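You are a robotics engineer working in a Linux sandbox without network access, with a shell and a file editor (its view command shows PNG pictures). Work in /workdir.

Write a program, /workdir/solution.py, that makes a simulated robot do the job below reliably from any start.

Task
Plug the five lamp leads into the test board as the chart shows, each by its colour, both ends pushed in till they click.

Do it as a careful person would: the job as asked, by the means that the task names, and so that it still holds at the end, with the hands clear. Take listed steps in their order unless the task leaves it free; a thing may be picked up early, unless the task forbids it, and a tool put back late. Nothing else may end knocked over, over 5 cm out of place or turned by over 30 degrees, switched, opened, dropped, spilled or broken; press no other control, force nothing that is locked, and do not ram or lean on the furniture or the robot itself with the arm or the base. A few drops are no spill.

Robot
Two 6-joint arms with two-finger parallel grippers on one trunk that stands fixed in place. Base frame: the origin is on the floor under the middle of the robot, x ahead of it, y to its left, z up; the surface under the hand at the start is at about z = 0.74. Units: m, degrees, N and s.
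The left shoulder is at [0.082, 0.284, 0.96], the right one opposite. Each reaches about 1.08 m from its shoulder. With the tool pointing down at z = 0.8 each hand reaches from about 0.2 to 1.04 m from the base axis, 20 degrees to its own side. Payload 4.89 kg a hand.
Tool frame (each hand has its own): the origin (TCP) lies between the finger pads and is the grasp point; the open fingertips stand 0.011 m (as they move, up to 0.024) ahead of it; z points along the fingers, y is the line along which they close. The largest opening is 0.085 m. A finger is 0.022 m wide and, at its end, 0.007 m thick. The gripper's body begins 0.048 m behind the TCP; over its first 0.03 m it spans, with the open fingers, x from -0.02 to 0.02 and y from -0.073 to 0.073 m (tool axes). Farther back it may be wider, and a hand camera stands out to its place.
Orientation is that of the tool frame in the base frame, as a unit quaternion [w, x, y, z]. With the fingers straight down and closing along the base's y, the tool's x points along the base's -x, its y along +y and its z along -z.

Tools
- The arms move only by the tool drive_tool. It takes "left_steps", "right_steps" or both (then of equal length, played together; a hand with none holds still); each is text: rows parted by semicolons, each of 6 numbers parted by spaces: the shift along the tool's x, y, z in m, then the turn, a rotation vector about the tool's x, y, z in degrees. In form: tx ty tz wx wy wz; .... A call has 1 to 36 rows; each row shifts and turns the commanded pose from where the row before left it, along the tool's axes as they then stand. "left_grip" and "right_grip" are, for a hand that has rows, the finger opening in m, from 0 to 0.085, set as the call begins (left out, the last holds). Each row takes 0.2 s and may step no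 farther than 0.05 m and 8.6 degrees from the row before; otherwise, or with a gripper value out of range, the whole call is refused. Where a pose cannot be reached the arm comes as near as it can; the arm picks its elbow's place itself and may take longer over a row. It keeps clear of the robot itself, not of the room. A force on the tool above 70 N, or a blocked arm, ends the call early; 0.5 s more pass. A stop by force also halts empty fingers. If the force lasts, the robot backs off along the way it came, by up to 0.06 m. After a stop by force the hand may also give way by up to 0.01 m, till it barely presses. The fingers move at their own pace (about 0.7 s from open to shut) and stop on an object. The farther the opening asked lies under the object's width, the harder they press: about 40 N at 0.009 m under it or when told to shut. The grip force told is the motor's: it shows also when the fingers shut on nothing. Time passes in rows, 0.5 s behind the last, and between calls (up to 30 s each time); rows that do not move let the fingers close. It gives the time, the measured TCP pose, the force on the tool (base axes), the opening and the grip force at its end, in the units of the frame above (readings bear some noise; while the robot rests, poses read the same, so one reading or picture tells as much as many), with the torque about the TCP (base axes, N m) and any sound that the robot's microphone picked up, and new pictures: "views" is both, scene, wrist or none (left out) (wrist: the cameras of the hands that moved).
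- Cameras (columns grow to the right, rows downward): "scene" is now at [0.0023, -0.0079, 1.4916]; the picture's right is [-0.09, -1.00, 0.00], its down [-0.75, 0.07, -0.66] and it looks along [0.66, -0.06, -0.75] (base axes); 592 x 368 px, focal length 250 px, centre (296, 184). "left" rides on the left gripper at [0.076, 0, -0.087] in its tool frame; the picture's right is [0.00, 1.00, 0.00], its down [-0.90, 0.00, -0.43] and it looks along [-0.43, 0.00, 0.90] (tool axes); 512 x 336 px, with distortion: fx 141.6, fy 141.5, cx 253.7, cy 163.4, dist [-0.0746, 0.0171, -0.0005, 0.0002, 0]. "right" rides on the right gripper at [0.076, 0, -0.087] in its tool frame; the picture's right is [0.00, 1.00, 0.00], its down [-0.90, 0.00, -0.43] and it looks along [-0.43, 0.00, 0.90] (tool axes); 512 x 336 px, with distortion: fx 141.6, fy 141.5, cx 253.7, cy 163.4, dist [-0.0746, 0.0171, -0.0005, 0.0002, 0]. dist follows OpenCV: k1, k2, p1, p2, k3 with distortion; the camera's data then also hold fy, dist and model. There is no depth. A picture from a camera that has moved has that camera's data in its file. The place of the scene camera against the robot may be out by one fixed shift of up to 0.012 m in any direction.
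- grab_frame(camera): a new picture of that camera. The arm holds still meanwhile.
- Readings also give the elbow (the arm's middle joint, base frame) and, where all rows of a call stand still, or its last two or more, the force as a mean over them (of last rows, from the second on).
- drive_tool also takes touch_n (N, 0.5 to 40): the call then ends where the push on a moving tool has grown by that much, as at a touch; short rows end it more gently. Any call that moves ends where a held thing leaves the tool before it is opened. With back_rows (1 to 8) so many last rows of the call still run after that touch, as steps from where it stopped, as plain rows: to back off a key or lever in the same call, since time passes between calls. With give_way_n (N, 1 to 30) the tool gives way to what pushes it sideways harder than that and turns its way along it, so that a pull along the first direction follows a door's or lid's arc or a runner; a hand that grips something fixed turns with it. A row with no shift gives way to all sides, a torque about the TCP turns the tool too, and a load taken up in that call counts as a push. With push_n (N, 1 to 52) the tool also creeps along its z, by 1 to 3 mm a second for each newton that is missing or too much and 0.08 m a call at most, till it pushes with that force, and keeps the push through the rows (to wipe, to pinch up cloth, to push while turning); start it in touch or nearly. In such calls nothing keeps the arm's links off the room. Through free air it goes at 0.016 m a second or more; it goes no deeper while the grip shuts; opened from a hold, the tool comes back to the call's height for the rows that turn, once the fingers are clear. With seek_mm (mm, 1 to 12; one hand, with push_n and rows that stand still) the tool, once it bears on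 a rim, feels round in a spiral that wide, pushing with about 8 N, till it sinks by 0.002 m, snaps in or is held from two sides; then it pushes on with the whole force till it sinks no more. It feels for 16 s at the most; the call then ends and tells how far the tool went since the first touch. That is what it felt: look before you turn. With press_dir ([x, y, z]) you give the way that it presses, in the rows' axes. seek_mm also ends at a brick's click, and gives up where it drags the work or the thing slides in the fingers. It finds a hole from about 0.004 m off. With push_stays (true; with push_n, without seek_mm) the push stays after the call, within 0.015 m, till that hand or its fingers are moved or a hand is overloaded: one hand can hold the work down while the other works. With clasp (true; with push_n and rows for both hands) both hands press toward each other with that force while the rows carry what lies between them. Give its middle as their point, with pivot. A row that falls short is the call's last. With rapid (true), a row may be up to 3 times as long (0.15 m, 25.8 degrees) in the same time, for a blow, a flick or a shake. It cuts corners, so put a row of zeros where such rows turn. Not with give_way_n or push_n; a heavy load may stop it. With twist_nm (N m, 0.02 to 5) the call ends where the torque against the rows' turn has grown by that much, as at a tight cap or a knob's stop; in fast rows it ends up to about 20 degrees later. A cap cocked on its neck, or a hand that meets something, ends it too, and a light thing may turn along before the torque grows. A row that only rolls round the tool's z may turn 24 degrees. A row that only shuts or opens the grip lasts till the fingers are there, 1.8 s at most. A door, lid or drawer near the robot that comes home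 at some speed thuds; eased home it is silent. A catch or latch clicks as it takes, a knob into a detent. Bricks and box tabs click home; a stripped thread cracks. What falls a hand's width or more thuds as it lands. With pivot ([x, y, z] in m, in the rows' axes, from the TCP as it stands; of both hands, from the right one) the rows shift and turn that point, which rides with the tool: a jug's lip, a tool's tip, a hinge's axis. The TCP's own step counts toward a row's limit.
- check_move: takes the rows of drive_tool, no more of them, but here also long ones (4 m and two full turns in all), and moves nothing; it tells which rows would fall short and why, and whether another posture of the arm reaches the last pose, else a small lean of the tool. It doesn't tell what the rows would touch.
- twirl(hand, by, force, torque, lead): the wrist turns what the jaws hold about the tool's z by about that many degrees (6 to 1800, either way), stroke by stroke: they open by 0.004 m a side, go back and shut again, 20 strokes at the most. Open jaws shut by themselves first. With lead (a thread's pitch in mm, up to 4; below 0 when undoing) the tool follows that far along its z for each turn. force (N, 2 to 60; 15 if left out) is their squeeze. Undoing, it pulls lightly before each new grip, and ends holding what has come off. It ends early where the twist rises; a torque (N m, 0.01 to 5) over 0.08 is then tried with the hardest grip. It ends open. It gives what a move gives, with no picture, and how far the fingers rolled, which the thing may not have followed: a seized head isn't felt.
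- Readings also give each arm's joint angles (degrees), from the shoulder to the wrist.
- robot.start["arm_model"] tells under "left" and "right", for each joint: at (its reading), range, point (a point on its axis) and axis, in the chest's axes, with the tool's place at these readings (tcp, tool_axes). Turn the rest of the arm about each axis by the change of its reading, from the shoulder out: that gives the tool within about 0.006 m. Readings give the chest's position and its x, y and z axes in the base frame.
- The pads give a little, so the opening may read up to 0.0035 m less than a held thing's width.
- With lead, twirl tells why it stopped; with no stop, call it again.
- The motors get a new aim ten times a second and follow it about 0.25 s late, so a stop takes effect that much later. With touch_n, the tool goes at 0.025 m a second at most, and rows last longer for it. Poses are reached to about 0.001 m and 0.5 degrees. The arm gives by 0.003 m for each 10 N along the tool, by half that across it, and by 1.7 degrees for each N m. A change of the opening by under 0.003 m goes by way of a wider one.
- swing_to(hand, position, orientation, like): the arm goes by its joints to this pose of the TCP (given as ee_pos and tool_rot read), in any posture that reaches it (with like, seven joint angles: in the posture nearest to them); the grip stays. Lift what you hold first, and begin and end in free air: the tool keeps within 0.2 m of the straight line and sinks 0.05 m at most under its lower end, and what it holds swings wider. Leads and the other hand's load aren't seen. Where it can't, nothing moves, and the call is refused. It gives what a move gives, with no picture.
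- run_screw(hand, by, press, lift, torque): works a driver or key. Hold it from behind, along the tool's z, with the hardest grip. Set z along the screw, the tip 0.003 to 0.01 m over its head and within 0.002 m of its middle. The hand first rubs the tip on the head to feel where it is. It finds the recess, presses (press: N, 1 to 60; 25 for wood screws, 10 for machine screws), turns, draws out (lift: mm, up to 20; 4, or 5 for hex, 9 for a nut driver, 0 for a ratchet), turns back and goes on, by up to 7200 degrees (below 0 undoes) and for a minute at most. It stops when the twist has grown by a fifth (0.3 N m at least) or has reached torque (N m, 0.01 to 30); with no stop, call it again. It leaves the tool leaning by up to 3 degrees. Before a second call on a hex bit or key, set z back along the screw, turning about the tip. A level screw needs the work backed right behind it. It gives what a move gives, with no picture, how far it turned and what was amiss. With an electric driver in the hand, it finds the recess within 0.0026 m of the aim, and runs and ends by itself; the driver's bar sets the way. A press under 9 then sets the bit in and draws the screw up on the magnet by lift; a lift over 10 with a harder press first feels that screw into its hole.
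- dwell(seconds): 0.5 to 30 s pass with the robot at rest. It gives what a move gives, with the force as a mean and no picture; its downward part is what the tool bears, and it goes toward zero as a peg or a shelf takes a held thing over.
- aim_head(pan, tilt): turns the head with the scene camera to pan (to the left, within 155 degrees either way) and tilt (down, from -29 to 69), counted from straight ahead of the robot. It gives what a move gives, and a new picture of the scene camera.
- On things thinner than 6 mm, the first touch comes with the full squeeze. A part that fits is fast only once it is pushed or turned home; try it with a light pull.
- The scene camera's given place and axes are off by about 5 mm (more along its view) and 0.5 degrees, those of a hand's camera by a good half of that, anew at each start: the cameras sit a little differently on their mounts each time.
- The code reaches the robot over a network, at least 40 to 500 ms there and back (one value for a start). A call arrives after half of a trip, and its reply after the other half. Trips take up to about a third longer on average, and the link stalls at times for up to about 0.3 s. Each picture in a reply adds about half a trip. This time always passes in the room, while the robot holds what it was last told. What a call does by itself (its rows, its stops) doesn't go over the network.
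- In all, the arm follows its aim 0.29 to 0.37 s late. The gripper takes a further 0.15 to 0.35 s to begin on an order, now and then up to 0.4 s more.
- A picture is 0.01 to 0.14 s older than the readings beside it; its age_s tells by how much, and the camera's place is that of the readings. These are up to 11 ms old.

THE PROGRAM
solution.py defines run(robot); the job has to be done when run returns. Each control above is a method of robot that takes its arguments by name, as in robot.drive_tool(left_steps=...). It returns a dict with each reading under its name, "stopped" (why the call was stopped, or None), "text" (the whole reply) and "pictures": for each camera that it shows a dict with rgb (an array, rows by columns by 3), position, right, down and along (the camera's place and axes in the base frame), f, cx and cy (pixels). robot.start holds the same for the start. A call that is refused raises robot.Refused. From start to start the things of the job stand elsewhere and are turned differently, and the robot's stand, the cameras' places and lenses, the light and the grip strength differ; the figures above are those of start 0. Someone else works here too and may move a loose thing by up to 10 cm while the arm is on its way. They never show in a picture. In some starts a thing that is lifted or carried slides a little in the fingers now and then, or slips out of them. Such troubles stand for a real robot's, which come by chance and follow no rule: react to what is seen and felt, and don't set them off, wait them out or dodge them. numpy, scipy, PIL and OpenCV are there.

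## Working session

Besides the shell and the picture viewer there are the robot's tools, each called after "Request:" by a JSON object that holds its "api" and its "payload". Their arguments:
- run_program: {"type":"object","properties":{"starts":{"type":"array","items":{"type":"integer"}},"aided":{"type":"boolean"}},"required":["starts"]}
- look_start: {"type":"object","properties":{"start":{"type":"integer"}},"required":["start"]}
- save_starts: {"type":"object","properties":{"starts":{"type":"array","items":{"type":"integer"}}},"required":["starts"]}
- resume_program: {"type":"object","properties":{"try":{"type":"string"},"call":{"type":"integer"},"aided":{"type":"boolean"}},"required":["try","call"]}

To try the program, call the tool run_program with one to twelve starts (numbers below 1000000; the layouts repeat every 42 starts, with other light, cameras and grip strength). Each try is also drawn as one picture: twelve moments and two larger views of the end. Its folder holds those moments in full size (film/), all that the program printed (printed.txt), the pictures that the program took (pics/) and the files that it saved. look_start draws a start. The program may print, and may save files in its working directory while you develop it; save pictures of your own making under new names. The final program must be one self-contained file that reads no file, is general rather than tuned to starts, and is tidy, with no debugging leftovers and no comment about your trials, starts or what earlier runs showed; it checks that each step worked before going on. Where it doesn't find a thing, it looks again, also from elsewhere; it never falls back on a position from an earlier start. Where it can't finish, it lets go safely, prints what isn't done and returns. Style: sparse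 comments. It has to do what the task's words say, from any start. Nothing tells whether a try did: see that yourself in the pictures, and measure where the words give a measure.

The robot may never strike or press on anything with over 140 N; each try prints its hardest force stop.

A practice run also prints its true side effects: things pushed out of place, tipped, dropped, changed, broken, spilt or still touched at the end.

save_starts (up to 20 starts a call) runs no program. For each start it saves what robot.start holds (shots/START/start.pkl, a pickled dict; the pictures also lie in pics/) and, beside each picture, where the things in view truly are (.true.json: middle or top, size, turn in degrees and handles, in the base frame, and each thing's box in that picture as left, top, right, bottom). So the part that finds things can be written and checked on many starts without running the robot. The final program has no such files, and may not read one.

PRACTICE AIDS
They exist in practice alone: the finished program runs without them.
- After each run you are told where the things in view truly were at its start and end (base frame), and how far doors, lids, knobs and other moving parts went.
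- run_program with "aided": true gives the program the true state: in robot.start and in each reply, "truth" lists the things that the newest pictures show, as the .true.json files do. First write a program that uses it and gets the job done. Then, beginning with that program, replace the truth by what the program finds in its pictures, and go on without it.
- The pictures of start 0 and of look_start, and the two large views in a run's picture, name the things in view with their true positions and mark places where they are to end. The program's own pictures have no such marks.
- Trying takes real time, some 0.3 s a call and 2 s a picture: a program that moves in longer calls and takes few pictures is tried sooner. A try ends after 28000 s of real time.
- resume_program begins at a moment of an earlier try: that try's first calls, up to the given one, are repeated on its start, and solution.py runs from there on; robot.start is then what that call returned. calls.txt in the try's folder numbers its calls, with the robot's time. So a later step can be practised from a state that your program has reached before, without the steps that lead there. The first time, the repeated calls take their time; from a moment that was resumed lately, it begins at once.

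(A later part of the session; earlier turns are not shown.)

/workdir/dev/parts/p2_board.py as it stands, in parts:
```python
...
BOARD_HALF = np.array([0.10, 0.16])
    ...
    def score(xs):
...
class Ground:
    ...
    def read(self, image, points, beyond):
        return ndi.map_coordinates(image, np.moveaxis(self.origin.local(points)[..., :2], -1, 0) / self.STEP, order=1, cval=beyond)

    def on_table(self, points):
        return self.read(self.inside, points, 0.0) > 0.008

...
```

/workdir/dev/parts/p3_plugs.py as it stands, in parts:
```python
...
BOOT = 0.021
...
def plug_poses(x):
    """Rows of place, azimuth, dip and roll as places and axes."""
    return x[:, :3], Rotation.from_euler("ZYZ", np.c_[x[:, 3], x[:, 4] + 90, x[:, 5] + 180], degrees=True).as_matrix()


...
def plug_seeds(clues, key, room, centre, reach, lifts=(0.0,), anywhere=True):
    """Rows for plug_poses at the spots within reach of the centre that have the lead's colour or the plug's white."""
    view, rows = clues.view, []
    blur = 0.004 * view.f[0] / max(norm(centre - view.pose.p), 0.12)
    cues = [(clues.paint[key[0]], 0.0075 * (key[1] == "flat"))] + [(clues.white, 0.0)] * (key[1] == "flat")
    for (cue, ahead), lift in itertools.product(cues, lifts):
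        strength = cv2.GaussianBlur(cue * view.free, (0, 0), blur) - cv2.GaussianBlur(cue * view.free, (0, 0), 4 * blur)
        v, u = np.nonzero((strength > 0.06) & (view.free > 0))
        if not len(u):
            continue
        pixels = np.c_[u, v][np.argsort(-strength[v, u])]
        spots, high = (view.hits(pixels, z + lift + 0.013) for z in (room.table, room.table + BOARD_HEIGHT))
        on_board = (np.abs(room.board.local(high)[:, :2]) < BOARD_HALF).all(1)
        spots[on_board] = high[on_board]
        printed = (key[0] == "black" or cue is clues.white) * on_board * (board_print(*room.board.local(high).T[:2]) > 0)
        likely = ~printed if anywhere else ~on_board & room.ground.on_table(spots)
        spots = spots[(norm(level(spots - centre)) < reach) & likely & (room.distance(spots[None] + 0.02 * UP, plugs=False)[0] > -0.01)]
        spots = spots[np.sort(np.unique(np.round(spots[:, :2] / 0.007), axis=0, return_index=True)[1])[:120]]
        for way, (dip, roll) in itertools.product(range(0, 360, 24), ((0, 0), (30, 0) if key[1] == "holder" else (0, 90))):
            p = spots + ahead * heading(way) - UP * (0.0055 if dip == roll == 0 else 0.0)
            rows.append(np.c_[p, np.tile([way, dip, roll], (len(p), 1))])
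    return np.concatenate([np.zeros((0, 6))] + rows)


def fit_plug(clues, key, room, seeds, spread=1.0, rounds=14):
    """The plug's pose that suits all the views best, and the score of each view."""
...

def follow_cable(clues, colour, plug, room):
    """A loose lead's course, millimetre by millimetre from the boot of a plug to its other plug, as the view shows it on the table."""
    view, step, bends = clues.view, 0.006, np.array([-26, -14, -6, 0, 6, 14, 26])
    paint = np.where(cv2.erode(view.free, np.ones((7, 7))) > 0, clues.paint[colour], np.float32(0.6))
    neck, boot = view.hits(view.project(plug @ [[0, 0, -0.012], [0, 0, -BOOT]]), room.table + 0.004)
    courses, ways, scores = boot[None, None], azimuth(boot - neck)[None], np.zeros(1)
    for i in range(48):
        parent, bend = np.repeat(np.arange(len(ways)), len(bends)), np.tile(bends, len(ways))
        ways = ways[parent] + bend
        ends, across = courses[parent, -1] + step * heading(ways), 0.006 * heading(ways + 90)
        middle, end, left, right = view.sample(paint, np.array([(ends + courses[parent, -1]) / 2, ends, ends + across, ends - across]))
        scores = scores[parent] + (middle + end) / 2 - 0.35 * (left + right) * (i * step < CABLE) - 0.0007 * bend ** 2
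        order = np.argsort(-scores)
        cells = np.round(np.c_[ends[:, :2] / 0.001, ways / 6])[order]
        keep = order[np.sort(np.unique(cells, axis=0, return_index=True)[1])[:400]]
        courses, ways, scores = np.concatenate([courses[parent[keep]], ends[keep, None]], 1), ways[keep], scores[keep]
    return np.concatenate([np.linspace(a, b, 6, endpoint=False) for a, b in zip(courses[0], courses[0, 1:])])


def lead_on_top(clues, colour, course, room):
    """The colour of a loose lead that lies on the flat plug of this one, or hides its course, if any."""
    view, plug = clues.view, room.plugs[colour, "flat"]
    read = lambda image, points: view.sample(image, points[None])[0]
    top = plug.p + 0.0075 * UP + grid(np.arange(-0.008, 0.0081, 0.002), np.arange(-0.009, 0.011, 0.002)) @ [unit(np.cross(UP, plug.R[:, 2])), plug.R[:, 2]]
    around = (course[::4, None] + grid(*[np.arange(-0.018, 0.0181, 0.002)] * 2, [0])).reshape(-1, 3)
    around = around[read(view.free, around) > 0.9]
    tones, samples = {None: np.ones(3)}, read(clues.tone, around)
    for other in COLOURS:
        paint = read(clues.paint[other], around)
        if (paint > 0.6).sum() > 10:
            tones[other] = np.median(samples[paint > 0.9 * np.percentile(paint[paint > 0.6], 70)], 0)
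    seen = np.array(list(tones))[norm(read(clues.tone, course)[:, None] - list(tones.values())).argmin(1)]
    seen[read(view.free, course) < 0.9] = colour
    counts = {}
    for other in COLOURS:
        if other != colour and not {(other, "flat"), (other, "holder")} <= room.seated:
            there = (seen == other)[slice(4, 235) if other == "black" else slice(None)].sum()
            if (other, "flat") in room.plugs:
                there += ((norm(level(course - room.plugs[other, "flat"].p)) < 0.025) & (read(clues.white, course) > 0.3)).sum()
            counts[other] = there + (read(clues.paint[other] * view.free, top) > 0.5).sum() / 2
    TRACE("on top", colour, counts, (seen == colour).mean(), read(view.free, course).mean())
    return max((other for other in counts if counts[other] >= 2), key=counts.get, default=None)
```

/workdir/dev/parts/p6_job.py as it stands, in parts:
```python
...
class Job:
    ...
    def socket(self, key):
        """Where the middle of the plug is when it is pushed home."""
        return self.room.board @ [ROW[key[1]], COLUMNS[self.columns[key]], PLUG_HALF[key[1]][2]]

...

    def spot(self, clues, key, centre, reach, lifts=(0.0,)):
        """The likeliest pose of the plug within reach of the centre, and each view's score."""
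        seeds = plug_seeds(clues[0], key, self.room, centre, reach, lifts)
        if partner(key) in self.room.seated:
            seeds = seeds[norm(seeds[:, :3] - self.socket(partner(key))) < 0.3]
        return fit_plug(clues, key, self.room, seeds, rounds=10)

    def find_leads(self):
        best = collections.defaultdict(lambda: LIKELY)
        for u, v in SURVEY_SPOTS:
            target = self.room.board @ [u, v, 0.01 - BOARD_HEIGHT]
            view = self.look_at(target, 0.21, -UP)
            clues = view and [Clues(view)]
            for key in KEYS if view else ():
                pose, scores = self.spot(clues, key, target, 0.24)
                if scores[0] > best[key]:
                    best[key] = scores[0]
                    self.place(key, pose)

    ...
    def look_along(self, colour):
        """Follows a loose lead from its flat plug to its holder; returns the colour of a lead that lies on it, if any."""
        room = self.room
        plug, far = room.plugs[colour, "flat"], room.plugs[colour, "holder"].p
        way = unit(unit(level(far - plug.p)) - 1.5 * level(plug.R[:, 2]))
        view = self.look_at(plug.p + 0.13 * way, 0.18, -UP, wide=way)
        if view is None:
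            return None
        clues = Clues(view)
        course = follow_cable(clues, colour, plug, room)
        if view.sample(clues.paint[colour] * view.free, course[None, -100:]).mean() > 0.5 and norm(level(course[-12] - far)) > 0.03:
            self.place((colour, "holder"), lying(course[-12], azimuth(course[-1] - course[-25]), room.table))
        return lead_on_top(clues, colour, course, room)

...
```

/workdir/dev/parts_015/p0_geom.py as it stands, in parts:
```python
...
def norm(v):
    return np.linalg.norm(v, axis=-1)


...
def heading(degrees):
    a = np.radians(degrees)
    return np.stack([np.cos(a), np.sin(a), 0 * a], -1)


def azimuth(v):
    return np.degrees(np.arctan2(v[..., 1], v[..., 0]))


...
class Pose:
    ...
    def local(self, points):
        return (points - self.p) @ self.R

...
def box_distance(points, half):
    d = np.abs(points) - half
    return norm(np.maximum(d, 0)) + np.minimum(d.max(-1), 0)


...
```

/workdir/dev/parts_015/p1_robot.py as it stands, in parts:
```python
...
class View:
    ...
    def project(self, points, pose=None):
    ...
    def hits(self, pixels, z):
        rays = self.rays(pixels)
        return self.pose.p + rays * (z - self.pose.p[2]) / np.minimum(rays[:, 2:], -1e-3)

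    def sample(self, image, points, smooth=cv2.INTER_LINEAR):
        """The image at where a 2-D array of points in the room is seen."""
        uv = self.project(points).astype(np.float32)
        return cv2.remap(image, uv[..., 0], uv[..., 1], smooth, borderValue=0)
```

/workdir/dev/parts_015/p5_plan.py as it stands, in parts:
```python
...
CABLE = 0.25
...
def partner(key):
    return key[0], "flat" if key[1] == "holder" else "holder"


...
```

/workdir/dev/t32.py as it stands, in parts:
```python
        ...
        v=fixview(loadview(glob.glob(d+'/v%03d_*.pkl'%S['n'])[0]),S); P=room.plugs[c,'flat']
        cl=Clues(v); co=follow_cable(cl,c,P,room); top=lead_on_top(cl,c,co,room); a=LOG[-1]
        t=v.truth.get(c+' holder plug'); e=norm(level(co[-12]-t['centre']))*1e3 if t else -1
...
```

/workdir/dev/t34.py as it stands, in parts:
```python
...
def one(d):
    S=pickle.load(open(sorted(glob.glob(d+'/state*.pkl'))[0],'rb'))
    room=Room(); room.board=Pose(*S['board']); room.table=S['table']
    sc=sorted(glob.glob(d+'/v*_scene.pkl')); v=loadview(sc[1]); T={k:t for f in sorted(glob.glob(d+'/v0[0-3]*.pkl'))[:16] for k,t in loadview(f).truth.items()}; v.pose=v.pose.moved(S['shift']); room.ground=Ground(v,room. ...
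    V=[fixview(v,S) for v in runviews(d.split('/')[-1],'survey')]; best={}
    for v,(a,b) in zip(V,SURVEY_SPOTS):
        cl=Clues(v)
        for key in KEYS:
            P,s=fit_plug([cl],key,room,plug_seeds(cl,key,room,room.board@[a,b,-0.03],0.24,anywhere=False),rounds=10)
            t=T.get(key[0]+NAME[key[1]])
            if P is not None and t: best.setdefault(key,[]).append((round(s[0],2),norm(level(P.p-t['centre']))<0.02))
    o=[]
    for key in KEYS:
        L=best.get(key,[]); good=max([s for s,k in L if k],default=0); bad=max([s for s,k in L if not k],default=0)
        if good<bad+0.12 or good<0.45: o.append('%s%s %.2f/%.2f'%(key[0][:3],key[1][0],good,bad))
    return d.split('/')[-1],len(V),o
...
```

View /workdir/dev/m.png

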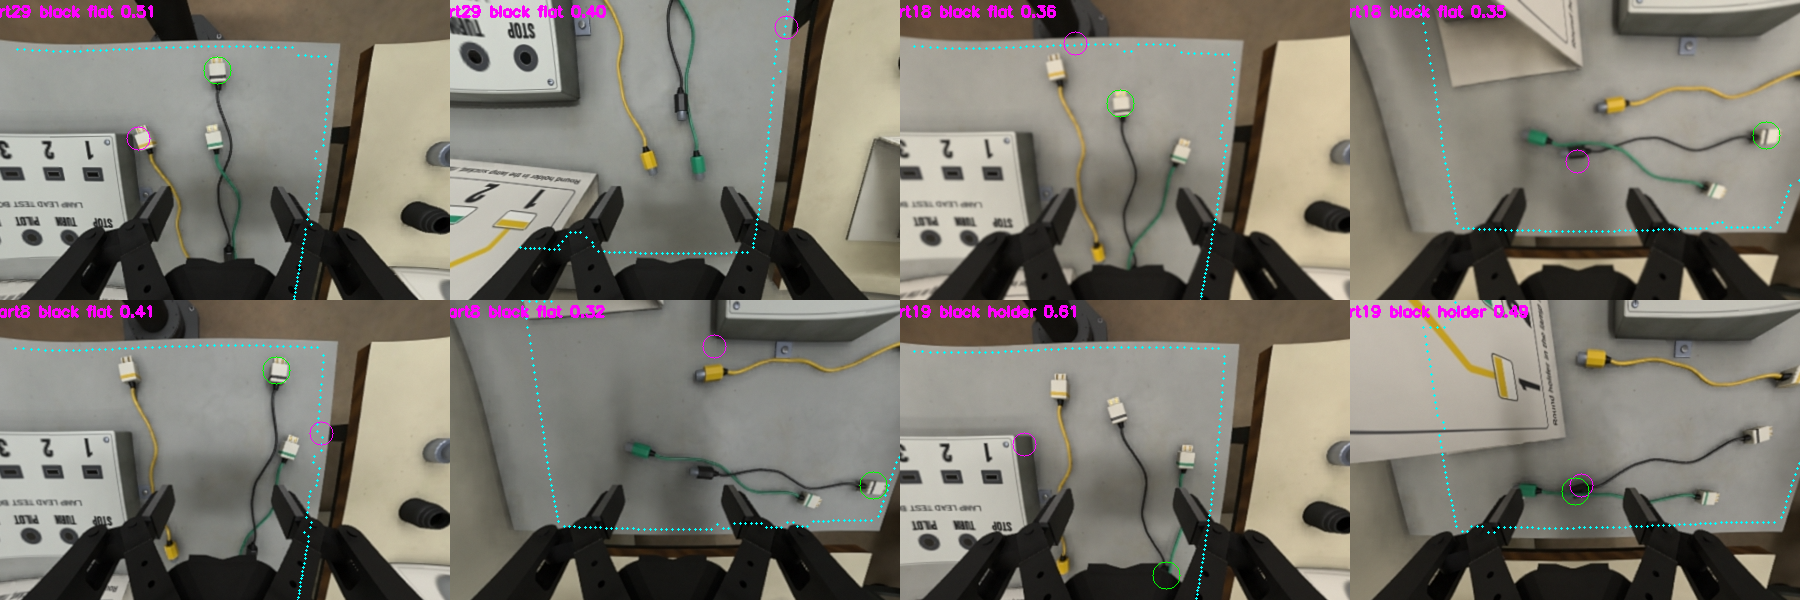

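```bash
cd /workdir/dev; python - <<'EOF'
p='/workdir/dev/parts/p3_plugs.py'; s=open(p).read()
i=s.index('def follow_cable'); j=s.index('def lead_on_top')
s=s[:i]+'''def follow_cable(clues, colour, plug, length):
    """A cable's course from the boot of a plug as the view shows it, millimetre by millimetre, and how plainly it shows (0 to 1)."""
    view, step, bends = clues.view, 0.006, np.array([-26, -14, -6, 0, 6, 14, 26])
    paint, unseen = clues.paint[colour], cv2.erode(view.free, np.ones((7, 7)), borderValue=0)
    neck, boot = view.hits(view.project(plug @ [[0, 0, -0.012], [0, 0, -BOOT]]), plug.p[2] - 0.004)
    courses, ways, scores = boot[None, None], azimuth(boot - neck)[None], np.zeros(1)
    for i in range(round(length / step)):
        parent, bend = np.repeat(np.arange(len(ways)), len(bends)), np.tile(bends, len(ways))
        ways = ways[parent] + bend
        ends, across = courses[parent, -1] + step * heading(ways), 0.007 * heading(ways + 90)
        middle, end, left, right = view.sample(paint, np.array([(ends + courses[parent, -1]) / 2, ends, ends + across, ends - across]))
        line = (middle + end) / 2 - 0.8 * np.maximum(left, right) * (i * step < CABLE)
        scores = scores[parent] + np.where(view.sample(unseen, ends[None])[0] > 0.5, line, 0.45) - 0.0007 * bend ** 2
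        order = np.argsort(-scores)
        cells = np.round(np.c_[ends[:, :2] / 0.001, ways / 6])[order]
        keep = order[np.sort(np.unique(cells, axis=0, return_index=True)[1])[:300]]
        courses, ways, scores = np.concatenate([courses[parent[keep]], ends[keep, None]], 1), ways[keep], scores[keep]
    return np.concatenate([np.linspace(a, b, 6, endpoint=False) for a, b in zip(courses[0], courses[0, 1:])]), scores[0] * step / length


def plug_candidates(clues, key, room, seeds):
    """The best pose at each of the most promising places, with scores that also tell whether a cable of its colour leaves it."""
    first = np.concatenate([np.zeros(0)] + [clues[0].score(key, *plug_poses(seeds[i:i + 1000])) for i in range(0, len(seeds), 1000)])
    seeds, found = seeds[np.argsort(-first)[:(first > 0.05).sum()]], []
    while len(seeds) and len(found) < 8:
        here = norm(seeds[:, :3] - seeds[0, :3]) < 0.022
        pose, scores = fit_plug(clues, key, room, seeds[here][:100], rounds=9)
        found.append((pose, scores + 0.35 * (follow_cable(clues[0], key[0], pose, 0.06)[1] - 0.6)))
        seeds = seeds[~here]
        if found[-1][1].mean() > 0.62:
            break
    return found


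'''+s[j:]
s=s.replace("unseen","seen")
s=s.replace('''            there = (seen == other)[slice(4, 235) if other == "black" else slice(None)].sum()''','''            there = ((seen == other) & (read(clues.paint[other], course) > 0.3))[slice(4, 235) if other == "black" else slice(None)].sum()''')
s=s.replace('''        likely = ~printed if anywhere else ~on_board & room.ground.on_table(spots)''','''        likely = ~printed if anywhere else room.ground.on_table(spots) & (box_distance(room.board.local(spots)[:, :2], BOARD_HALF) > 0.006)''')
open(p,'w').write(s)
p='/workdir/dev/parts/p6_job.py'; s=open(p).read()
i=s.index('    def spot('); j=s.index('    def find_leads')
s=s[:i]+'''    def spot(self, clues, key, centre, reach, lifts=(0.0,), places=(False, True)):
        """The likeliest pose of the plug within reach of the centre, sought on the bare table first, and each view's score."""
        best = None, np.zeros(len(clues))
        for anywhere in places:
            seeds = plug_seeds(clues[0], key, self.room, centre, reach, lifts if anywhere else (0.0,), anywhere)
            if partner(key) in self.room.seated:
                seeds = seeds[norm(seeds[:, :3] - self.socket(partner(key))) < 0.3]
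            best = max([best] + plug_candidates(clues, key, self.room, seeds), key=lambda found: found[1].mean())
            if best[1].mean() > 0.5:
                break
        return best

'''+s[j:]
s=s.replace("pose, scores = self.spot(clues, key, target, 0.24)","pose, scores = self.spot(clues, key, target, 0.24, places=[False])")
s=s.replace("course = follow_cable(clues, colour, plug, room)","course, _ = follow_cable(clues, colour, plug, CABLE + 0.038)")
open(p,'w').write(s)
p='/workdir/dev/parts/p2_board.py'; s=open(p).read()
s=s.replace("points, 0.0) > 0.008","points, 0.0) > 0.012")
open(p,'w').write(s)
EOF
sed -i 's/co=follow_cable(cl,c,P,room)/co=follow_cable(cl,c,P,0.288)[0]/' t32.py; python t32.py
sed -i "s/P,s=fit_plug(\[cl\],key,room,plug_seeds(cl,key,room,room.board@\[a,b,-0.03\],0.24,anywhere=False),rounds=10)/P,s=max([(None,[0])]+plug_candidates([cl],key,room,plug_seeds(cl,key,room,room.board@[a,b,-0.03],0.24,anywhere=False)),key=lambda f:f[1][0])/" t34.py t35.py; time OMP_NUM_THREADS=1 python t34.py
```

```text
1 blu e13 v1.00  | red e11 v1.00  | bla e11 v1.00 gre5.0 | gre e13 v1.00  | yel e11 v1.00 
3 blu e12 v1.00  | red e12 v1.00  | bla e12 v1.00  | gre e13 v1.00  | yel e11 v1.00 bla9.0
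4 blu e12 v1.00  | red e12 v1.00  | bla e11 v1.00  | gre e12 v1.00 bla1.0 | yel e13 v1.00 
5 blu e13 v1.00  | red e11 v1.00  | bla e10 v1.00 gre25.5 | gre e11 v1.00  | yel e12 v1.00 
6 blu e13 v1.00  | red e11 v1.00 blu2.0 | bla e11 v1.00  | gre e12 v1.00 bla4.0 | yel e17 v1.00 
8 blu e12 v1.00  | red e11 v1.00  | bla e12 v1.00  | gre e12 v1.00 bla6.0 | yel e11 v1.00 
9 blu e11 v1.00  | red e13 v1.00  | bla e11 v1.00  | gre e13 v1.00  | yel e11 v1.00 bla7.5
12 blu e13 v1.00 bla3.0 | red e11 v1.00  | bla e11 v1.00 gre8.0 | gre e14 v1.00  | yel e11 v1.00 
16 blu e12 v1.00  | red e12 v1.00  | bla e8 v1.00  | gre e13 v1.00  | yel e11 v1.00 
18 blu e12 v1.00 red6.0 | red e12 v1.00  | gre e12 v1.00  | yel e11 v1.00 
22 blu e13 v1.00  | red e12 v1.00  | bla e12 v1.00  | gre e13 v1.00  | yel e12 v1.00 
29 blu e13 v1.00 red5.0 | red e12 v1.00  | bla e11 v0.78 gre4.0 | gre e14 v1.00 bla4.0 | yel e12 v1.00 
015_start1 4 []
015_start12 4 []
015_start14 4 []
015_start19 4 ['bluf 0.34/0.23']
015_start2 4 ['bluf 0.36/0.18']
015_start29 4 []
015_start39 4 ['gref 0.22/0.15']
015_start40 4 []
015_start41 4 ['bluf 0.54/0.50']
015_start5 4 []
015_start6 4 []
015_start9 4 []
018_start1 4 ['bluh 0.32/0.26']
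018_start12 4 []
018_start16 4 []
018_start18 4 ['gref 0.35/0.24']
018_start22 4 []
018_start29 4 []
018_start3 4 []
018_start4 4 []
018_start5 4 []
018_start6 4 []
018_start8 4 []
018_start9 4 []
real	6m57.487s
user	13m24.570s
sys	0m9.163s
```

```bash
cd /workdir/dev; ls; wc -l parts/*.py; cat mk.sh; cat parts/p6_job.py
```

```text
008_start0.pk
008_start12.pk
a.txt
a0.txt
a1.txt
base.py
cam.py
dbg.py
e1.py
e2.py
e3.py
e4.py
e5.py
e6.py
e7.py
fake.py
ih2.pk
inhand.pk
kin0.py
lib.py
m.png
m1.py
m2.png
m2.py
m3.py
m4.py
mk.sh
mont.py
parts
parts_015
pv.py
rec.py
sc.py
show.py
st.py
stats.py
sv.py
t1.py
t10.py
t11.py
t12.py
t13.py
t14.py
t15.py
t16.py
t17.py
t18.py
t19.py
t2.py
t20.py
t21.py
t22.py
t23.py
t24.py
t25.py
t26.py
t27.py
t28.py
t29.py
t3.py
t30.py
t31.py
t32.py
t33.py
t34.py
t35.py
t4.py
t5.py
t6.py
t7.py
t8.py
t9.py
tl.py
vv.py
why.py
x0.py
x1.py
x2.py
x3.py
  115 parts/p0_geom.py
  140 parts/p1_robot.py
  191 parts/p2_board.py
  273 parts/p3_plugs.py
  257 parts/p4_arm.py
  258 parts/p5_plan.py
  503 parts/p6_job.py
 1737 total
cd /workdir/dev; cat parts/p*.py rec.py dbg.py > ../solution.py; python -c "import ast;ast.parse(open('/workdir/solution.py').read())"
# ---------------------------------------------------------------- the job

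KEYS = list(itertools.product(COLOURS, ("flat", "holder")))
SURVEY_SPOTS = [(-0.09, 0.3), (0.16, 0.3), (0.16, -0.3), (-0.09, -0.3)]
SEARCH_SPOTS = SURVEY_SPOTS + [(0.0, 0.1), (0.0, -0.1), (-0.17, 0.08), (-0.17, -0.08), (0.125, 0.08), (0.125, -0.08),
                               (-0.1, 0.48), (0.15, 0.46), (-0.1, -0.5), (0.15, -0.5)]
LIKELY, SURE = 0.3, 0.42


def name(key):
    return f"{key[0]} {key[1]} plug"


class Job:
    def __init__(self, robot):
        self.robot, self.room, self.readings = robot, Room(), dict(robot.start)
        self.arms = [Arm(robot, hand, self.room, self.readings) for hand in HANDS]
        self.arms[0].other, self.arms[1].other = self.arms[::-1]
        self.scene_shift = np.zeros(3)
        self.columns = {}
        self.holding = None
        self.standing = set()
        self.rise_allowed = {key: 0.0003 if key[1] == "flat" else 0.0012 for key in KEYS}
        self.failures = collections.Counter()

    # -------- seeing

    def scene(self):
        for arm in self.arms:
            arm.park(0.085)
        picture = self.robot.grab_frame(camera="scene")["pictures"]["scene"]
        return View(picture, camera_pose(picture).moved(self.scene_shift))

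    def look_at(self, target, distance, wanted, **wishes):
        """A picture by the arm that is at work or, failing that, by the other."""
        side = self.room.board.local(target)[1]
        for arm in sorted(self.arms, key=lambda arm: -SIDE[arm.name] * side - 0.12 * (not arm.parked)):
            if len(arm.viewpoints(target, distance + 0.04)[0]):
                arm.other.park()
                view = arm.look_at(target, distance, wanted, **wishes)
                if view:
                    return view
        return None

    def find_board(self):
        room = self.room
        for pan, tilt in ((None, None), (0, 45), (20, 50), (-20, 50), (0, 60)):
            if pan is not None:
                self.robot.aim_head(pan=pan, tilt=tilt)
            view = self.scene()
            rough, match = find_board(view)
            if match > 0.35:
                break
        else:
            raise Setback("the test board was not found")
        room.board = rough
        self.find_chart(view)
        views = {hand: [] for hand in HANDS}
        for distance in (0.18, 0.22):
            for arm in self.arms:
                for yaw, slope in ((0, 0.0), (60, 0.6), (180, 0.6), (300, 0.6)):
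                    p, R, sight, joints = arm.viewpoints(room.board.p, distance)
                    unlike = np.min([norm(R[..., 1] - view.tool.R[:, 1]) for view in views[arm.name]] + [np.full(len(p), 0.9)], 0)
                    if len(p):
                        i = np.argmax(sight @ unit(slope * heading(yaw) - UP) + 0.15 * unlike - 0.0005 * np.abs(joints - arm.joints).max(1))
                        arm.travel(Pose(p[i], R[i]), 0.085)
                        views[arm.name].append(arm.look())
                arm.park()
            board, mounts, miss = calibrate(views, {arm.name: arm.mount for arm in self.arms}, rough)
            if miss < 0.3:
                break
        else:
            raise Setback("the board's sockets could not be measured")
        room.board, room.table, self.scene_shift = board, board.p[2] - BOARD_HEIGHT, board.p - rough.p
        for arm in self.arms:
            arm.mount = mounts[arm.name]

    def find_chart(self, view):
        """Finds the chart near where it last stood, or else anywhere behind the board."""
        room = self.room
        if room.chart is not None:
            place, match = find_chart([view], np.r_[room.chart.p[:2], azimuth(room.chart.R[:, 0])][None])
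        if room.chart is None or match < 0.5:
            places = grid(np.arange(0.1, 0.33, 0.014), np.arange(-0.25, 0.251, 0.011), np.arange(-25, 26, 5))
            place, match = find_chart([view], places + np.r_[room.board.p[:2], azimuth(room.board.R[:, 0])])
        if match > 0.4:
            room.chart = chart_pose(place)
        elif room.chart is None:
            raise Setback("the chart was not found")

    def survey(self):
        view = self.scene()
        self.find_chart(view)
        self.room.ground = Ground(view, self.room.board)
        return view

    def read_chart(self):
        chart = self.room.chart
        for distance, aside in ((0.27, 0.0), (0.32, 0.4), (0.32, -0.4)):
            view = self.look_at(chart @ [0.15, 0, 0.005], distance, aside * chart.R[:, 1] - chart.R[:, 2])
            if view:
                place, match = find_chart([view], np.r_[chart.p[:2], azimuth(chart.R[:, 0])] + grid(*[np.arange(-3, 4) * s for s in (0.006, 0.006, 1.5)]))
                self.columns = match > 0.4 and read_chart(view, chart_pose(place))
                if self.columns:
                    return
        self.columns = read_chart(self.survey(), self.room.chart)
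        if not self.columns:
            raise Setback("the chart could not be read")

    def socket(self, key):
        """Where the middle of the plug is when it is pushed home."""
        return self.room.board @ [ROW[key[1]], COLUMNS[self.columns[key]], PLUG_HALF[key[1]][2]]

    def place(self, key, pose):
        room = self.room
        room.plugs[key] = pose
        if partner(key) in room.plugs:
            room.wires[key[0]] = cable_curve(pose, room.plugs[partner(key)], room.table)

    def spot(self, clues, key, centre, reach, lifts=(0.0,), places=(False, True)):
        """The likeliest pose of the plug within reach of the centre, sought on the bare table first, and each view's score."""
        best = None, np.zeros(len(clues))
        for anywhere in places:
            seeds = plug_seeds(clues[0], key, self.room, centre, reach, lifts if anywhere else (0.0,), anywhere)
            if partner(key) in self.room.seated:
                seeds = seeds[norm(seeds[:, :3] - self.socket(partner(key))) < 0.3]
            best = max([best] + plug_candidates(clues, key, self.room, seeds), key=lambda found: found[1].mean())
            if best[1].mean() > 0.5:
                break
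        return best

    def find_leads(self):
        best = collections.defaultdict(lambda: LIKELY)
        for u, v in SURVEY_SPOTS:
            target = self.room.board @ [u, v, 0.01 - BOARD_HEIGHT]
            view = self.look_at(target, 0.21, -UP)
            clues = view and [Clues(view)]
            for key in KEYS if view else ():
                pose, scores = self.spot(clues, key, target, 0.24, places=[False])
                if scores[0] > best[key]:
                    best[key] = scores[0]
                    self.place(key, pose)

    def measure(self, key, guess, reach, lifts=(0.0,)):
        """Looks at the plug from two sides; returns its pose and the clues, or None if it is not there."""
        across = unit(np.cross(UP, guess.R[:, 2] + 0.01 * X))
        across *= np.sign(across @ (self.room.board.p - guess.p))
        first = self.look_at(guess.p, 0.15, 0.3 * across - UP)
        if first is None:
            return None
        clues = [Clues(first)]
        pose, scores = self.spot(clues, key, guess.p, reach, lifts)
        if scores[0] < LIKELY:
            return None
        for side in (-0.55, 0.5, 0.0):
            view = self.look_at(pose.p, 0.14, side * across - 0.6 * (side == 0) * level(pose.R[:, 2]) - UP, apart=[c.view for c in clues[-2:]])
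            if view is None:
                break
            clues.append(Clues(view))
            near = [c for c in clues if norm(pose.p - c.view.pose.p) < 0.22] or clues
            ray, row = unit(pose.p - clues[0].view.pose.p), plug_row(pose)
            seeds = [row + np.r_[s * ray, yaw, dip, 0] for s, yaw, dip in grid(np.arange(-0.06, 0.031, 0.003), (0, 180), (0, -25, 25))]
            seeds = np.r_[seeds, plug_seeds(clues[-1], key, self.room, pose.p, 0.03)]
            pose, scores = fit_plug(near, key, self.room, seeds)
            if len(near) > 1 and np.sort(scores)[-2] > LIKELY and np.sort(scores)[-2:].mean() > SURE:
                return pose, near
        return None

    def locate(self, key):
        """Finds the plug, looking farther afield if need be; returns the other cables that lie round it."""
        room = self.room
        guesses = [room.plugs[key]] if key in room.plugs else []
        found = guesses and self.measure(key, guesses[0], 0.2)
        if not found:
            near = room.plugs.get(key) or room.plugs.get(partner(key)) or room.board
            spots = [room.board @ [u, v, 0.01 - BOARD_HEIGHT * (abs(u) > BOARD_HALF[0] or abs(v) > BOARD_HALF[1])] for u, v in SEARCH_SPOTS]
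            if partner(key) in room.seated:
                spots = [spot for spot in spots if norm(spot - self.socket(partner(key))) < 0.38]
            for spot in sorted(spots, key=lambda spot: norm(spot - near.p)):
                view = self.look_at(spot, 0.2, -UP)
                pose, scores = self.spot([Clues(view)], key, spot, 0.2, (0.0, 0.04)) if view else (None, [0])
                found = scores[0] > LIKELY and self.measure(key, pose, 0.05, (0.0, 0.04))
                if found:
                    break
            else:
                raise Setback(f"the {name(key)} was not found")
        pose, clues = found
        self.place(key, pose)
        for other in set(KEYS) - room.seated - {key}:
            there, scores = self.spot(clues, other, pose.p, 0.09)
            if scores.mean() > SURE:
                self.place(other, there)
            elif other in room.plugs and norm(room.plugs[other].p - pose.p) < 0.02:
                del room.plugs[other]
        if partner(key) not in room.seated:
            other = room.plugs.get(partner(key))
            if other is None or not 0.2 < norm(other.p - pose.p) < 0.32:
                self.place(partner(key), lying(pose.p - 0.29 * unit(level(pose.R[:, 2])), azimuth(-pose.R[:, 2]), room.table))
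        return stray_cables(clues, key, pose, room)

    def look_along(self, colour):
        """Follows a loose lead from its flat plug to its holder; returns the colour of a lead that lies on it, if any."""
        room = self.room
        plug, far = room.plugs[colour, "flat"], room.plugs[colour, "holder"].p
        way = unit(unit(level(far - plug.p)) - 1.5 * level(plug.R[:, 2]))
        view = self.look_at(plug.p + 0.13 * way, 0.18, -UP, wide=way)
        if view is None:
            return None
        clues = Clues(view)
        course, _ = follow_cable(clues, colour, plug, CABLE + 0.038)
        if view.sample(clues.paint[colour] * view.free, course[None, -100:]).mean() > 0.5 and norm(level(course[-12] - far)) > 0.03:
            self.place((colour, "holder"), lying(course[-12], azimuth(course[-1] - course[-25]), room.table))
        return lead_on_top(clues, colour, course, room)

    def fit_in_view(self, arm, key, expected, spread, loose=1.0):
        """The plug's pose near where it is expected, by the hand's own camera, and the match."""
        clues = Clues(arm.look())
        tool = arm.pose.R

        def poses(x):
            return expected.p + x[:, :3] @ tool.T, turn(tool[:, 1], x[:, 3]) @ expected.R

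        def score(x):
            return clues.likeness(key, *poses(x)) - 0.02 * norm(x * (spread > 0) / (spread + 1e-9)) / loose

        seeds = np.r_[np.zeros((1, 4)), np.random.default_rng(0).normal(size=(1500, 4)) * spread]
        x, match = climb(score, seeds, 0.4 * spread, 10, climbers=8, tries=160)
        p, R = poses(x[None])
        return Pose(p[0], R[0]), match

    # -------- handling

    def take(self, plan):
        arm, key, grasp, room = plan.arm, plan.key, plan.grasp, self.room
        plug = room.plugs[key]
        at = plug @ grasp.taken
        arm.other.park()
        arm.travel(at.moved(0.045 * UP), grasp.opening)
        seen, match = self.fit_in_view(arm, key, plug, np.array([0.003, 0.003, 0.003, 4.0]))
        sight = unit(plug.p - (arm.pose @ arm.mount).p)
        TRACE("hover", key, match, plug.local(seen.p))
        if match < 0.25 or norm(np.cross(seen.p - plug.p, sight)) > 0.003:
            raise Setback(f"the {name(key)} is not where it was")
        arm.approach(at, 0.016 * UP, touch_n=10)
        arm.go([], grip=0.0, rest=5)
        TRACE("gap", arm.gap, grasp.width)
        if not 0.011 < arm.gap < 0.0285:
            raise Setback(f"the grip on the {name(key)} is {arm.gap * 1000:.0f} mm wide")
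        self.holding = plan
        arm.go([at.moved(0.045 * UP)], step=0.012)
        self.check_hold(plan)
        if plan.seat and abs(arm.gap - grasp.width) > 0.003:
            raise Setback(f"the {name(key)} is held askew")

    def check_hold(self, plan):
        if plan.arm.gap < 0.011:
            raise Setback(f"the {name(plan.key)} slipped out of the fingers")

    def carry(self, plan):
        arm, key, room = plan.arm, plan.key, self.room
        tied = partner(key) in room.seated
        for leg in plan.legs:
            try:
                arm.go(leg, step=0.025, spin=7, **({"touch_n": 6} if tied else {}))
            finally:
                room.plugs[key] = arm.pose @ plan.grasp.held.inv()
            self.check_hold(plan)
        if not tied:
            room.plugs[partner(key)] = lying(plan.end.p + (TRAIL if plan.seat else 0.29) * heading(plan.trail), plan.trail, room.table)

    def let_go(self, arm, opening):
        """Opens the fingers and feels the hand's way out from among the cables."""
        room = self.room
        arm.go([], grip=opening, rest=4)
        self.holding = None
        inside = [key for key, pose in room.plugs.items() if norm(pose.p - arm.aim.p) < 0.03]
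        cables = room.seated and box_distance(room.board.local(arm.aim.p)[:2], BOARD_HALF) < 0.03
        height = room.table + (0.17 if cables else 0.07)
        back, side = -arm.aim.R[:, 2], arm.aim.R[:, 1]
        outward = unit(level(back))
        for aside in (0.04 * back, 0.02 * UP, -0.03 * outward + 0.01 * UP, 0.04 * outward, 0.03 * side, -0.03 * side):
            start = arm.aim
            out = start.moved(aside)
            way = [out, out.moved(max(height - out.p[2], 0) * UP)]
            if arm.kinematics.solve(*stack(way[1:]))[1][0] < 2:
                way[1] = within_reach(arm, start, way[1:], start, (0.0, 0.03, 0.06))[0]
            if arm.passable(start, way, opening, 0.0, inside):
                stopped = arm.drive(way, step=0.015, **({"touch_n": 4} if cables else {}))["stopped"]
                if not stopped:
                    return
                TRACE("snag", aside, arm.read("force"), stopped)
                arm.drive([arm.aim.toward(start, min(1.0, 0.02 / max(arm.aim.gap(start)[0], 0.001)))], step=0.01)
        arm.drive([arm.aim.moved(max(height - arm.aim.p[2], 0.02) * UP)], step=0.01)

    def push(self, plan, seek):
        """Pushes the held plug down into its socket, harder if need be; tells whether it clicked."""
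        arm = plan.arm
        down = [float(v) for v in arm.aim.R.T @ -UP]
        for rows, options in ((2, dict(push_n=20, seek_mm=seek)), (8, dict(push_n=35))):
            reply = arm.call("; ".join(["0 0 0 0 0 0"] * rows), press_dir=down, **options)
            TRACE("push", reply.get("heard"), arm.pose.p - plan.end.p, arm.read("force"), reply["stopped"])
            if "snap" in (reply.get("heard") or ""):
                return True
            if (arm.pose.p - plan.end.p)[2] > 0.0065:
                break
        return False

    def regrip(self, plan):
        """Takes a fresh hold on the plug as it stands in its socket."""
        arm, grasp = plan.arm, plan.grasp
        plan.end = plan.seat @ grasp.held
        arm.go([], grip=grasp.width + 0.008, rest=3)
        arm.drive([plan.end.moved(0.004 * UP)], step=0.002, spin=3, rest=2, touch_n=10)
        arm.go([], grip=0.0, rest=5)
        self.check_hold(plan)

    def home_pose(self, plan, held):
        """Where the hand seats the plug as it now sits in the fingers, with the plug as upright as the arm allows."""
        nose, full = np.array([0, 0, 0.019]), plan.seat @ held
        for share in (1.0, 0.75, 0.5, 0.25):
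            R = (plan.seat @ plan.grasp.held).toward(full, share).R
            end = Pose(plan.seat @ nose - R @ held.local(nose), R)
            _, space, clear = plan.arm.check(*stack([end.moved(0.005 * UP)]), plan.grasp.width, [plan.key])
            if space[0] > 1 and clear[0] > 0 and end.gap(full)[1] < 9:
                return end
        raise Setback(f"the {name(plan.key)} has slid too far in the fingers")

    def finish(self, plan):
        self.room.seated.add(plan.key)
        self.place(plan.key, plan.seat)
        self.let_go(plan.arm, plan.grasp.width + 0.012)

    def push_home(self, plan):
        arm, key, grasp = plan.arm, plan.key, plan.grasp
        for seek in (5, 9):
            expected = arm.pose @ grasp.held.inv()
            seen, match = self.fit_in_view(arm, key, expected, np.array([0.0025, 0, 0.0025, 7.0]), 0.7 if grasp.camera > 0 else 0.4)
            TRACE("in hand", key, match, expected.local(seen.p), expected.gap(seen)[1])
            plan.end = self.home_pose(plan, seen.inv() @ arm.pose if match > 0.25 else grasp.held)
            arm.approach(plan.end.moved((NOSE[key[1]] + 0.004) * UP), 0.01 * UP, touch_n=10)
            self.check_hold(plan)
            clicked = self.push(plan, seek)
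            if not clicked and (arm.pose.p - plan.end.p)[2] < 0.0065:
                self.regrip(plan)
                clicked = self.push(plan, 3)
            if clicked:
                return self.finish(plan)
            self.check_hold(plan)
            arm.go([arm.aim.moved(0.02 * UP), (plan.seat @ grasp.held).moved(0.04 * UP)], step=0.008, rest=2)
        raise Setback(f"the {name(key)} did not click in")

    def press_again(self, key, toll):
        """Pushes home a plug that stands too high in its socket."""
        self.standing.discard(key)
        plan = plan_pressing(self.arms, key, self.socket(key), toll)
        if plan is None:
            raise Setback(f"no way to reach the {name(key)} in its socket")
        TRACE("plan", plan)
        arm, at = plan.arm, plan.end.moved(0.003 * UP)
        arm.other.park()
        arm.travel(at.moved(-0.06 * at.R[:, 2]), plan.grasp.opening, floor=self.room.table + 0.2)
        arm.approach(at, -0.015 * at.R[:, 2], touch_n=8)
        arm.go([], grip=0.0, rest=5)
        if abs(arm.gap - plan.grasp.width) > 0.003:
            raise Setback(f"the grip on the {name(key)} is {arm.gap * 1000:.0f} mm wide")
        if not self.push(plan, 1):
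            if arm.pose.p[2] < at.p[2] - 0.0055:
                raise Setback(f"the {name(key)} did not click in")
            self.rise_allowed[key] += 0.0015
        self.finish(plan)

    def lay_down(self, plan):
        plan.arm.drive([plan.end], step=0.008, touch_n=5)
        self.place(plan.key, plan.arm.pose @ plan.grasp.held.inv())
        self.let_go(plan.arm, plan.arm.gap + 0.016)

    def advance(self, colour):
        """Plugs in one more end of the lead or, if none can be taken so, lays the lead out better."""
        self.survey()
        toll = lambda arm, grasp: 3 * arm.parked + 6 * self.failures[colour, arm.name, grasp.slant, grasp.camera]
        for key in self.standing:
            return self.press_again(key, toll)
        for key in [key for key in KEYS if key[0] == colour and key not in self.room.seated]:
            strays = self.locate(key)
            plan = None
            if key[1] == "flat" or partner(key) in self.room.seated:
                plan = plan_seating(self.arms, key, self.socket(key), strays, toll)
            plan = plan or plan_moving(self.arms, key, strays, toll)
            if plan:
                break
        else:
            raise Setback(f"no way to take the {colour} lead")
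        TRACE("plan", plan)
        try:
            self.take(plan)
            self.carry(plan)
            if plan.seat:
                self.push_home(plan)
            else:
                self.lay_down(plan)
                self.failures[colour] += 1
        except Setback:
            self.failures[colour, plan.arm.name, plan.grasp.slant, plan.grasp.camera] += 1
            raise

    def free_hands(self):
        """Lays down what is held and draws the hands back."""
        plan = self.holding
        if plan and plan.arm.gap > 0.011:
            arm = plan.arm
            self.room.plugs[plan.key] = arm.pose @ plan.grasp.held.inv()
            laying = first_workable(plan.key, layings(arm, plan.key, plan.grasp, 0.0), arm.aim.moved(-0.03 * UP))
            try:
                if laying:
                    self.carry(laying)
                    self.lay_down(laying)
            except Setback as setback:
                print(f"While laying the lead down, {setback}.")
            if self.holding:
                arm.drive([arm.aim.moved(UP * (self.room.table + 0.03 - arm.aim.p[2]))], step=0.01, touch_n=5)
        for arm in self.arms:
            if arm.read("grip_force") > 5 or arm.aim.p[2] < self.room.table + 0.06:
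                self.let_go(arm, max(arm.gap, min(arm.gap + 0.012, 0.04), 0.02))
        if self.holding or plan and self.room.plugs[plan.key].p[2] > self.room.table + 0.06:
            fallen = self.room.plugs[plan.key]
            self.place(plan.key, lying(fallen.p, azimuth(fallen.R[:, 2]), self.room.table))
        self.holding = None

    def rise(self, key, clues):
        """How much higher than its seat the plug stands in the views that show it from the side; None if it is not seen there."""
        seat = self.room.plugs[key]
        clues = [c for c in clues if unit(c.view.pose.p - seat.p)[2] < 0.9]

        def scores(x):
            R = exp_rot(level(x))
            return np.array([c.likeness(key, seat.p + 0.02 * (R @ UP - UP) + x * UP, R @ seat.R, False) for c in clues] + [0 * x[:, 0]])

        seeds = grid((-0.05, 0, 0.05), (-0.05, 0, 0.05), np.arange(-0.003, 0.009, 0.0005))
        x, _ = climb(lambda x: norm(np.maximum(scores(x), 0).T) - 5 * norm(level(x)) ** 2, seeds, np.array([0.02, 0.02, 0.0005]), 5, climbers=4, tries=64)
        TRACE("inspect", key, scores(x[None])[:-1, 0], x[2] * 1000)
        return x[2] if scores(x[None]).max() > 0.28 else None

    def inspect(self):
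        """Looks at every plug in its socket; any that is not home counts as undone again."""
        room, clues = self.room, []
        for v, across in ((0.07, -0.5), (0.0, 0.0), (-0.07, 0.5)):
            view = self.look_at(room.board @ [0, v, 0.02], 0.16, room.board.R @ [1, across, -0.85])
            clues += [Clues(view)] if view else []
        for key in sorted(room.seated):
            rise = self.rise(key, clues)
            for way in (-65, 65):
                if rise is None or rise > self.rise_allowed[key]:
                    view = self.look_at(room.plugs[key].p, 0.14, room.board.R @ heading(way) - 0.8 * UP)
                    clues += [Clues(view)] if view else []
                    rise = self.rise(key, clues)
            if rise is None or rise > self.rise_allowed[key]:
                print(f"The {name(key)} is not home.")
                room.seated.discard(key)
                if rise is not None:
                    self.standing.add(key)

    def next_colour(self):
        """Half-plugged leads come first; the others go by their round sockets, from the middle outward, so that no cable arches over a free one."""
        def rank(colour):
            seated = sum((colour, kind) in self.room.seated for kind in PLUG_HALF)
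            return self.failures[colour] // 3, -seated, (3, 4, 2, 1, 0).index(self.columns[colour, "holder"])

        return min({colour for colour, _ in set(KEYS) - self.room.seated}, key=rank, default=None)

    def work(self):
        self.find_board()
        self.survey()
        self.read_chart()
        self.find_leads()
        for _ in range(45):
            colour = self.next_colour()
            try:
                if colour:
                    self.advance(colour)
                else:
                    self.inspect()
                    if len(self.room.seated) == len(KEYS):
                        return
            except Setback as setback:
                print(f"Setback: {setback}.")
                self.failures[colour] += 1
                self.free_hands()


def run(robot):
    job = Job(robot)
    try:
        job.work()
    except Setback as setback:
        print(f"Giving up: {setback}.")
    try:
        job.free_hands()
        for arm in job.arms:
            arm.park()
    except Setback as setback:
        print(f"The hands could not be drawn back: {setback}.")
    missing = [name(key) for key in KEYS if key not in job.room.seated]
    print("Not plugged in: " + ", ".join(missing) + "." if missing else "All five leads are plugged in.")
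```

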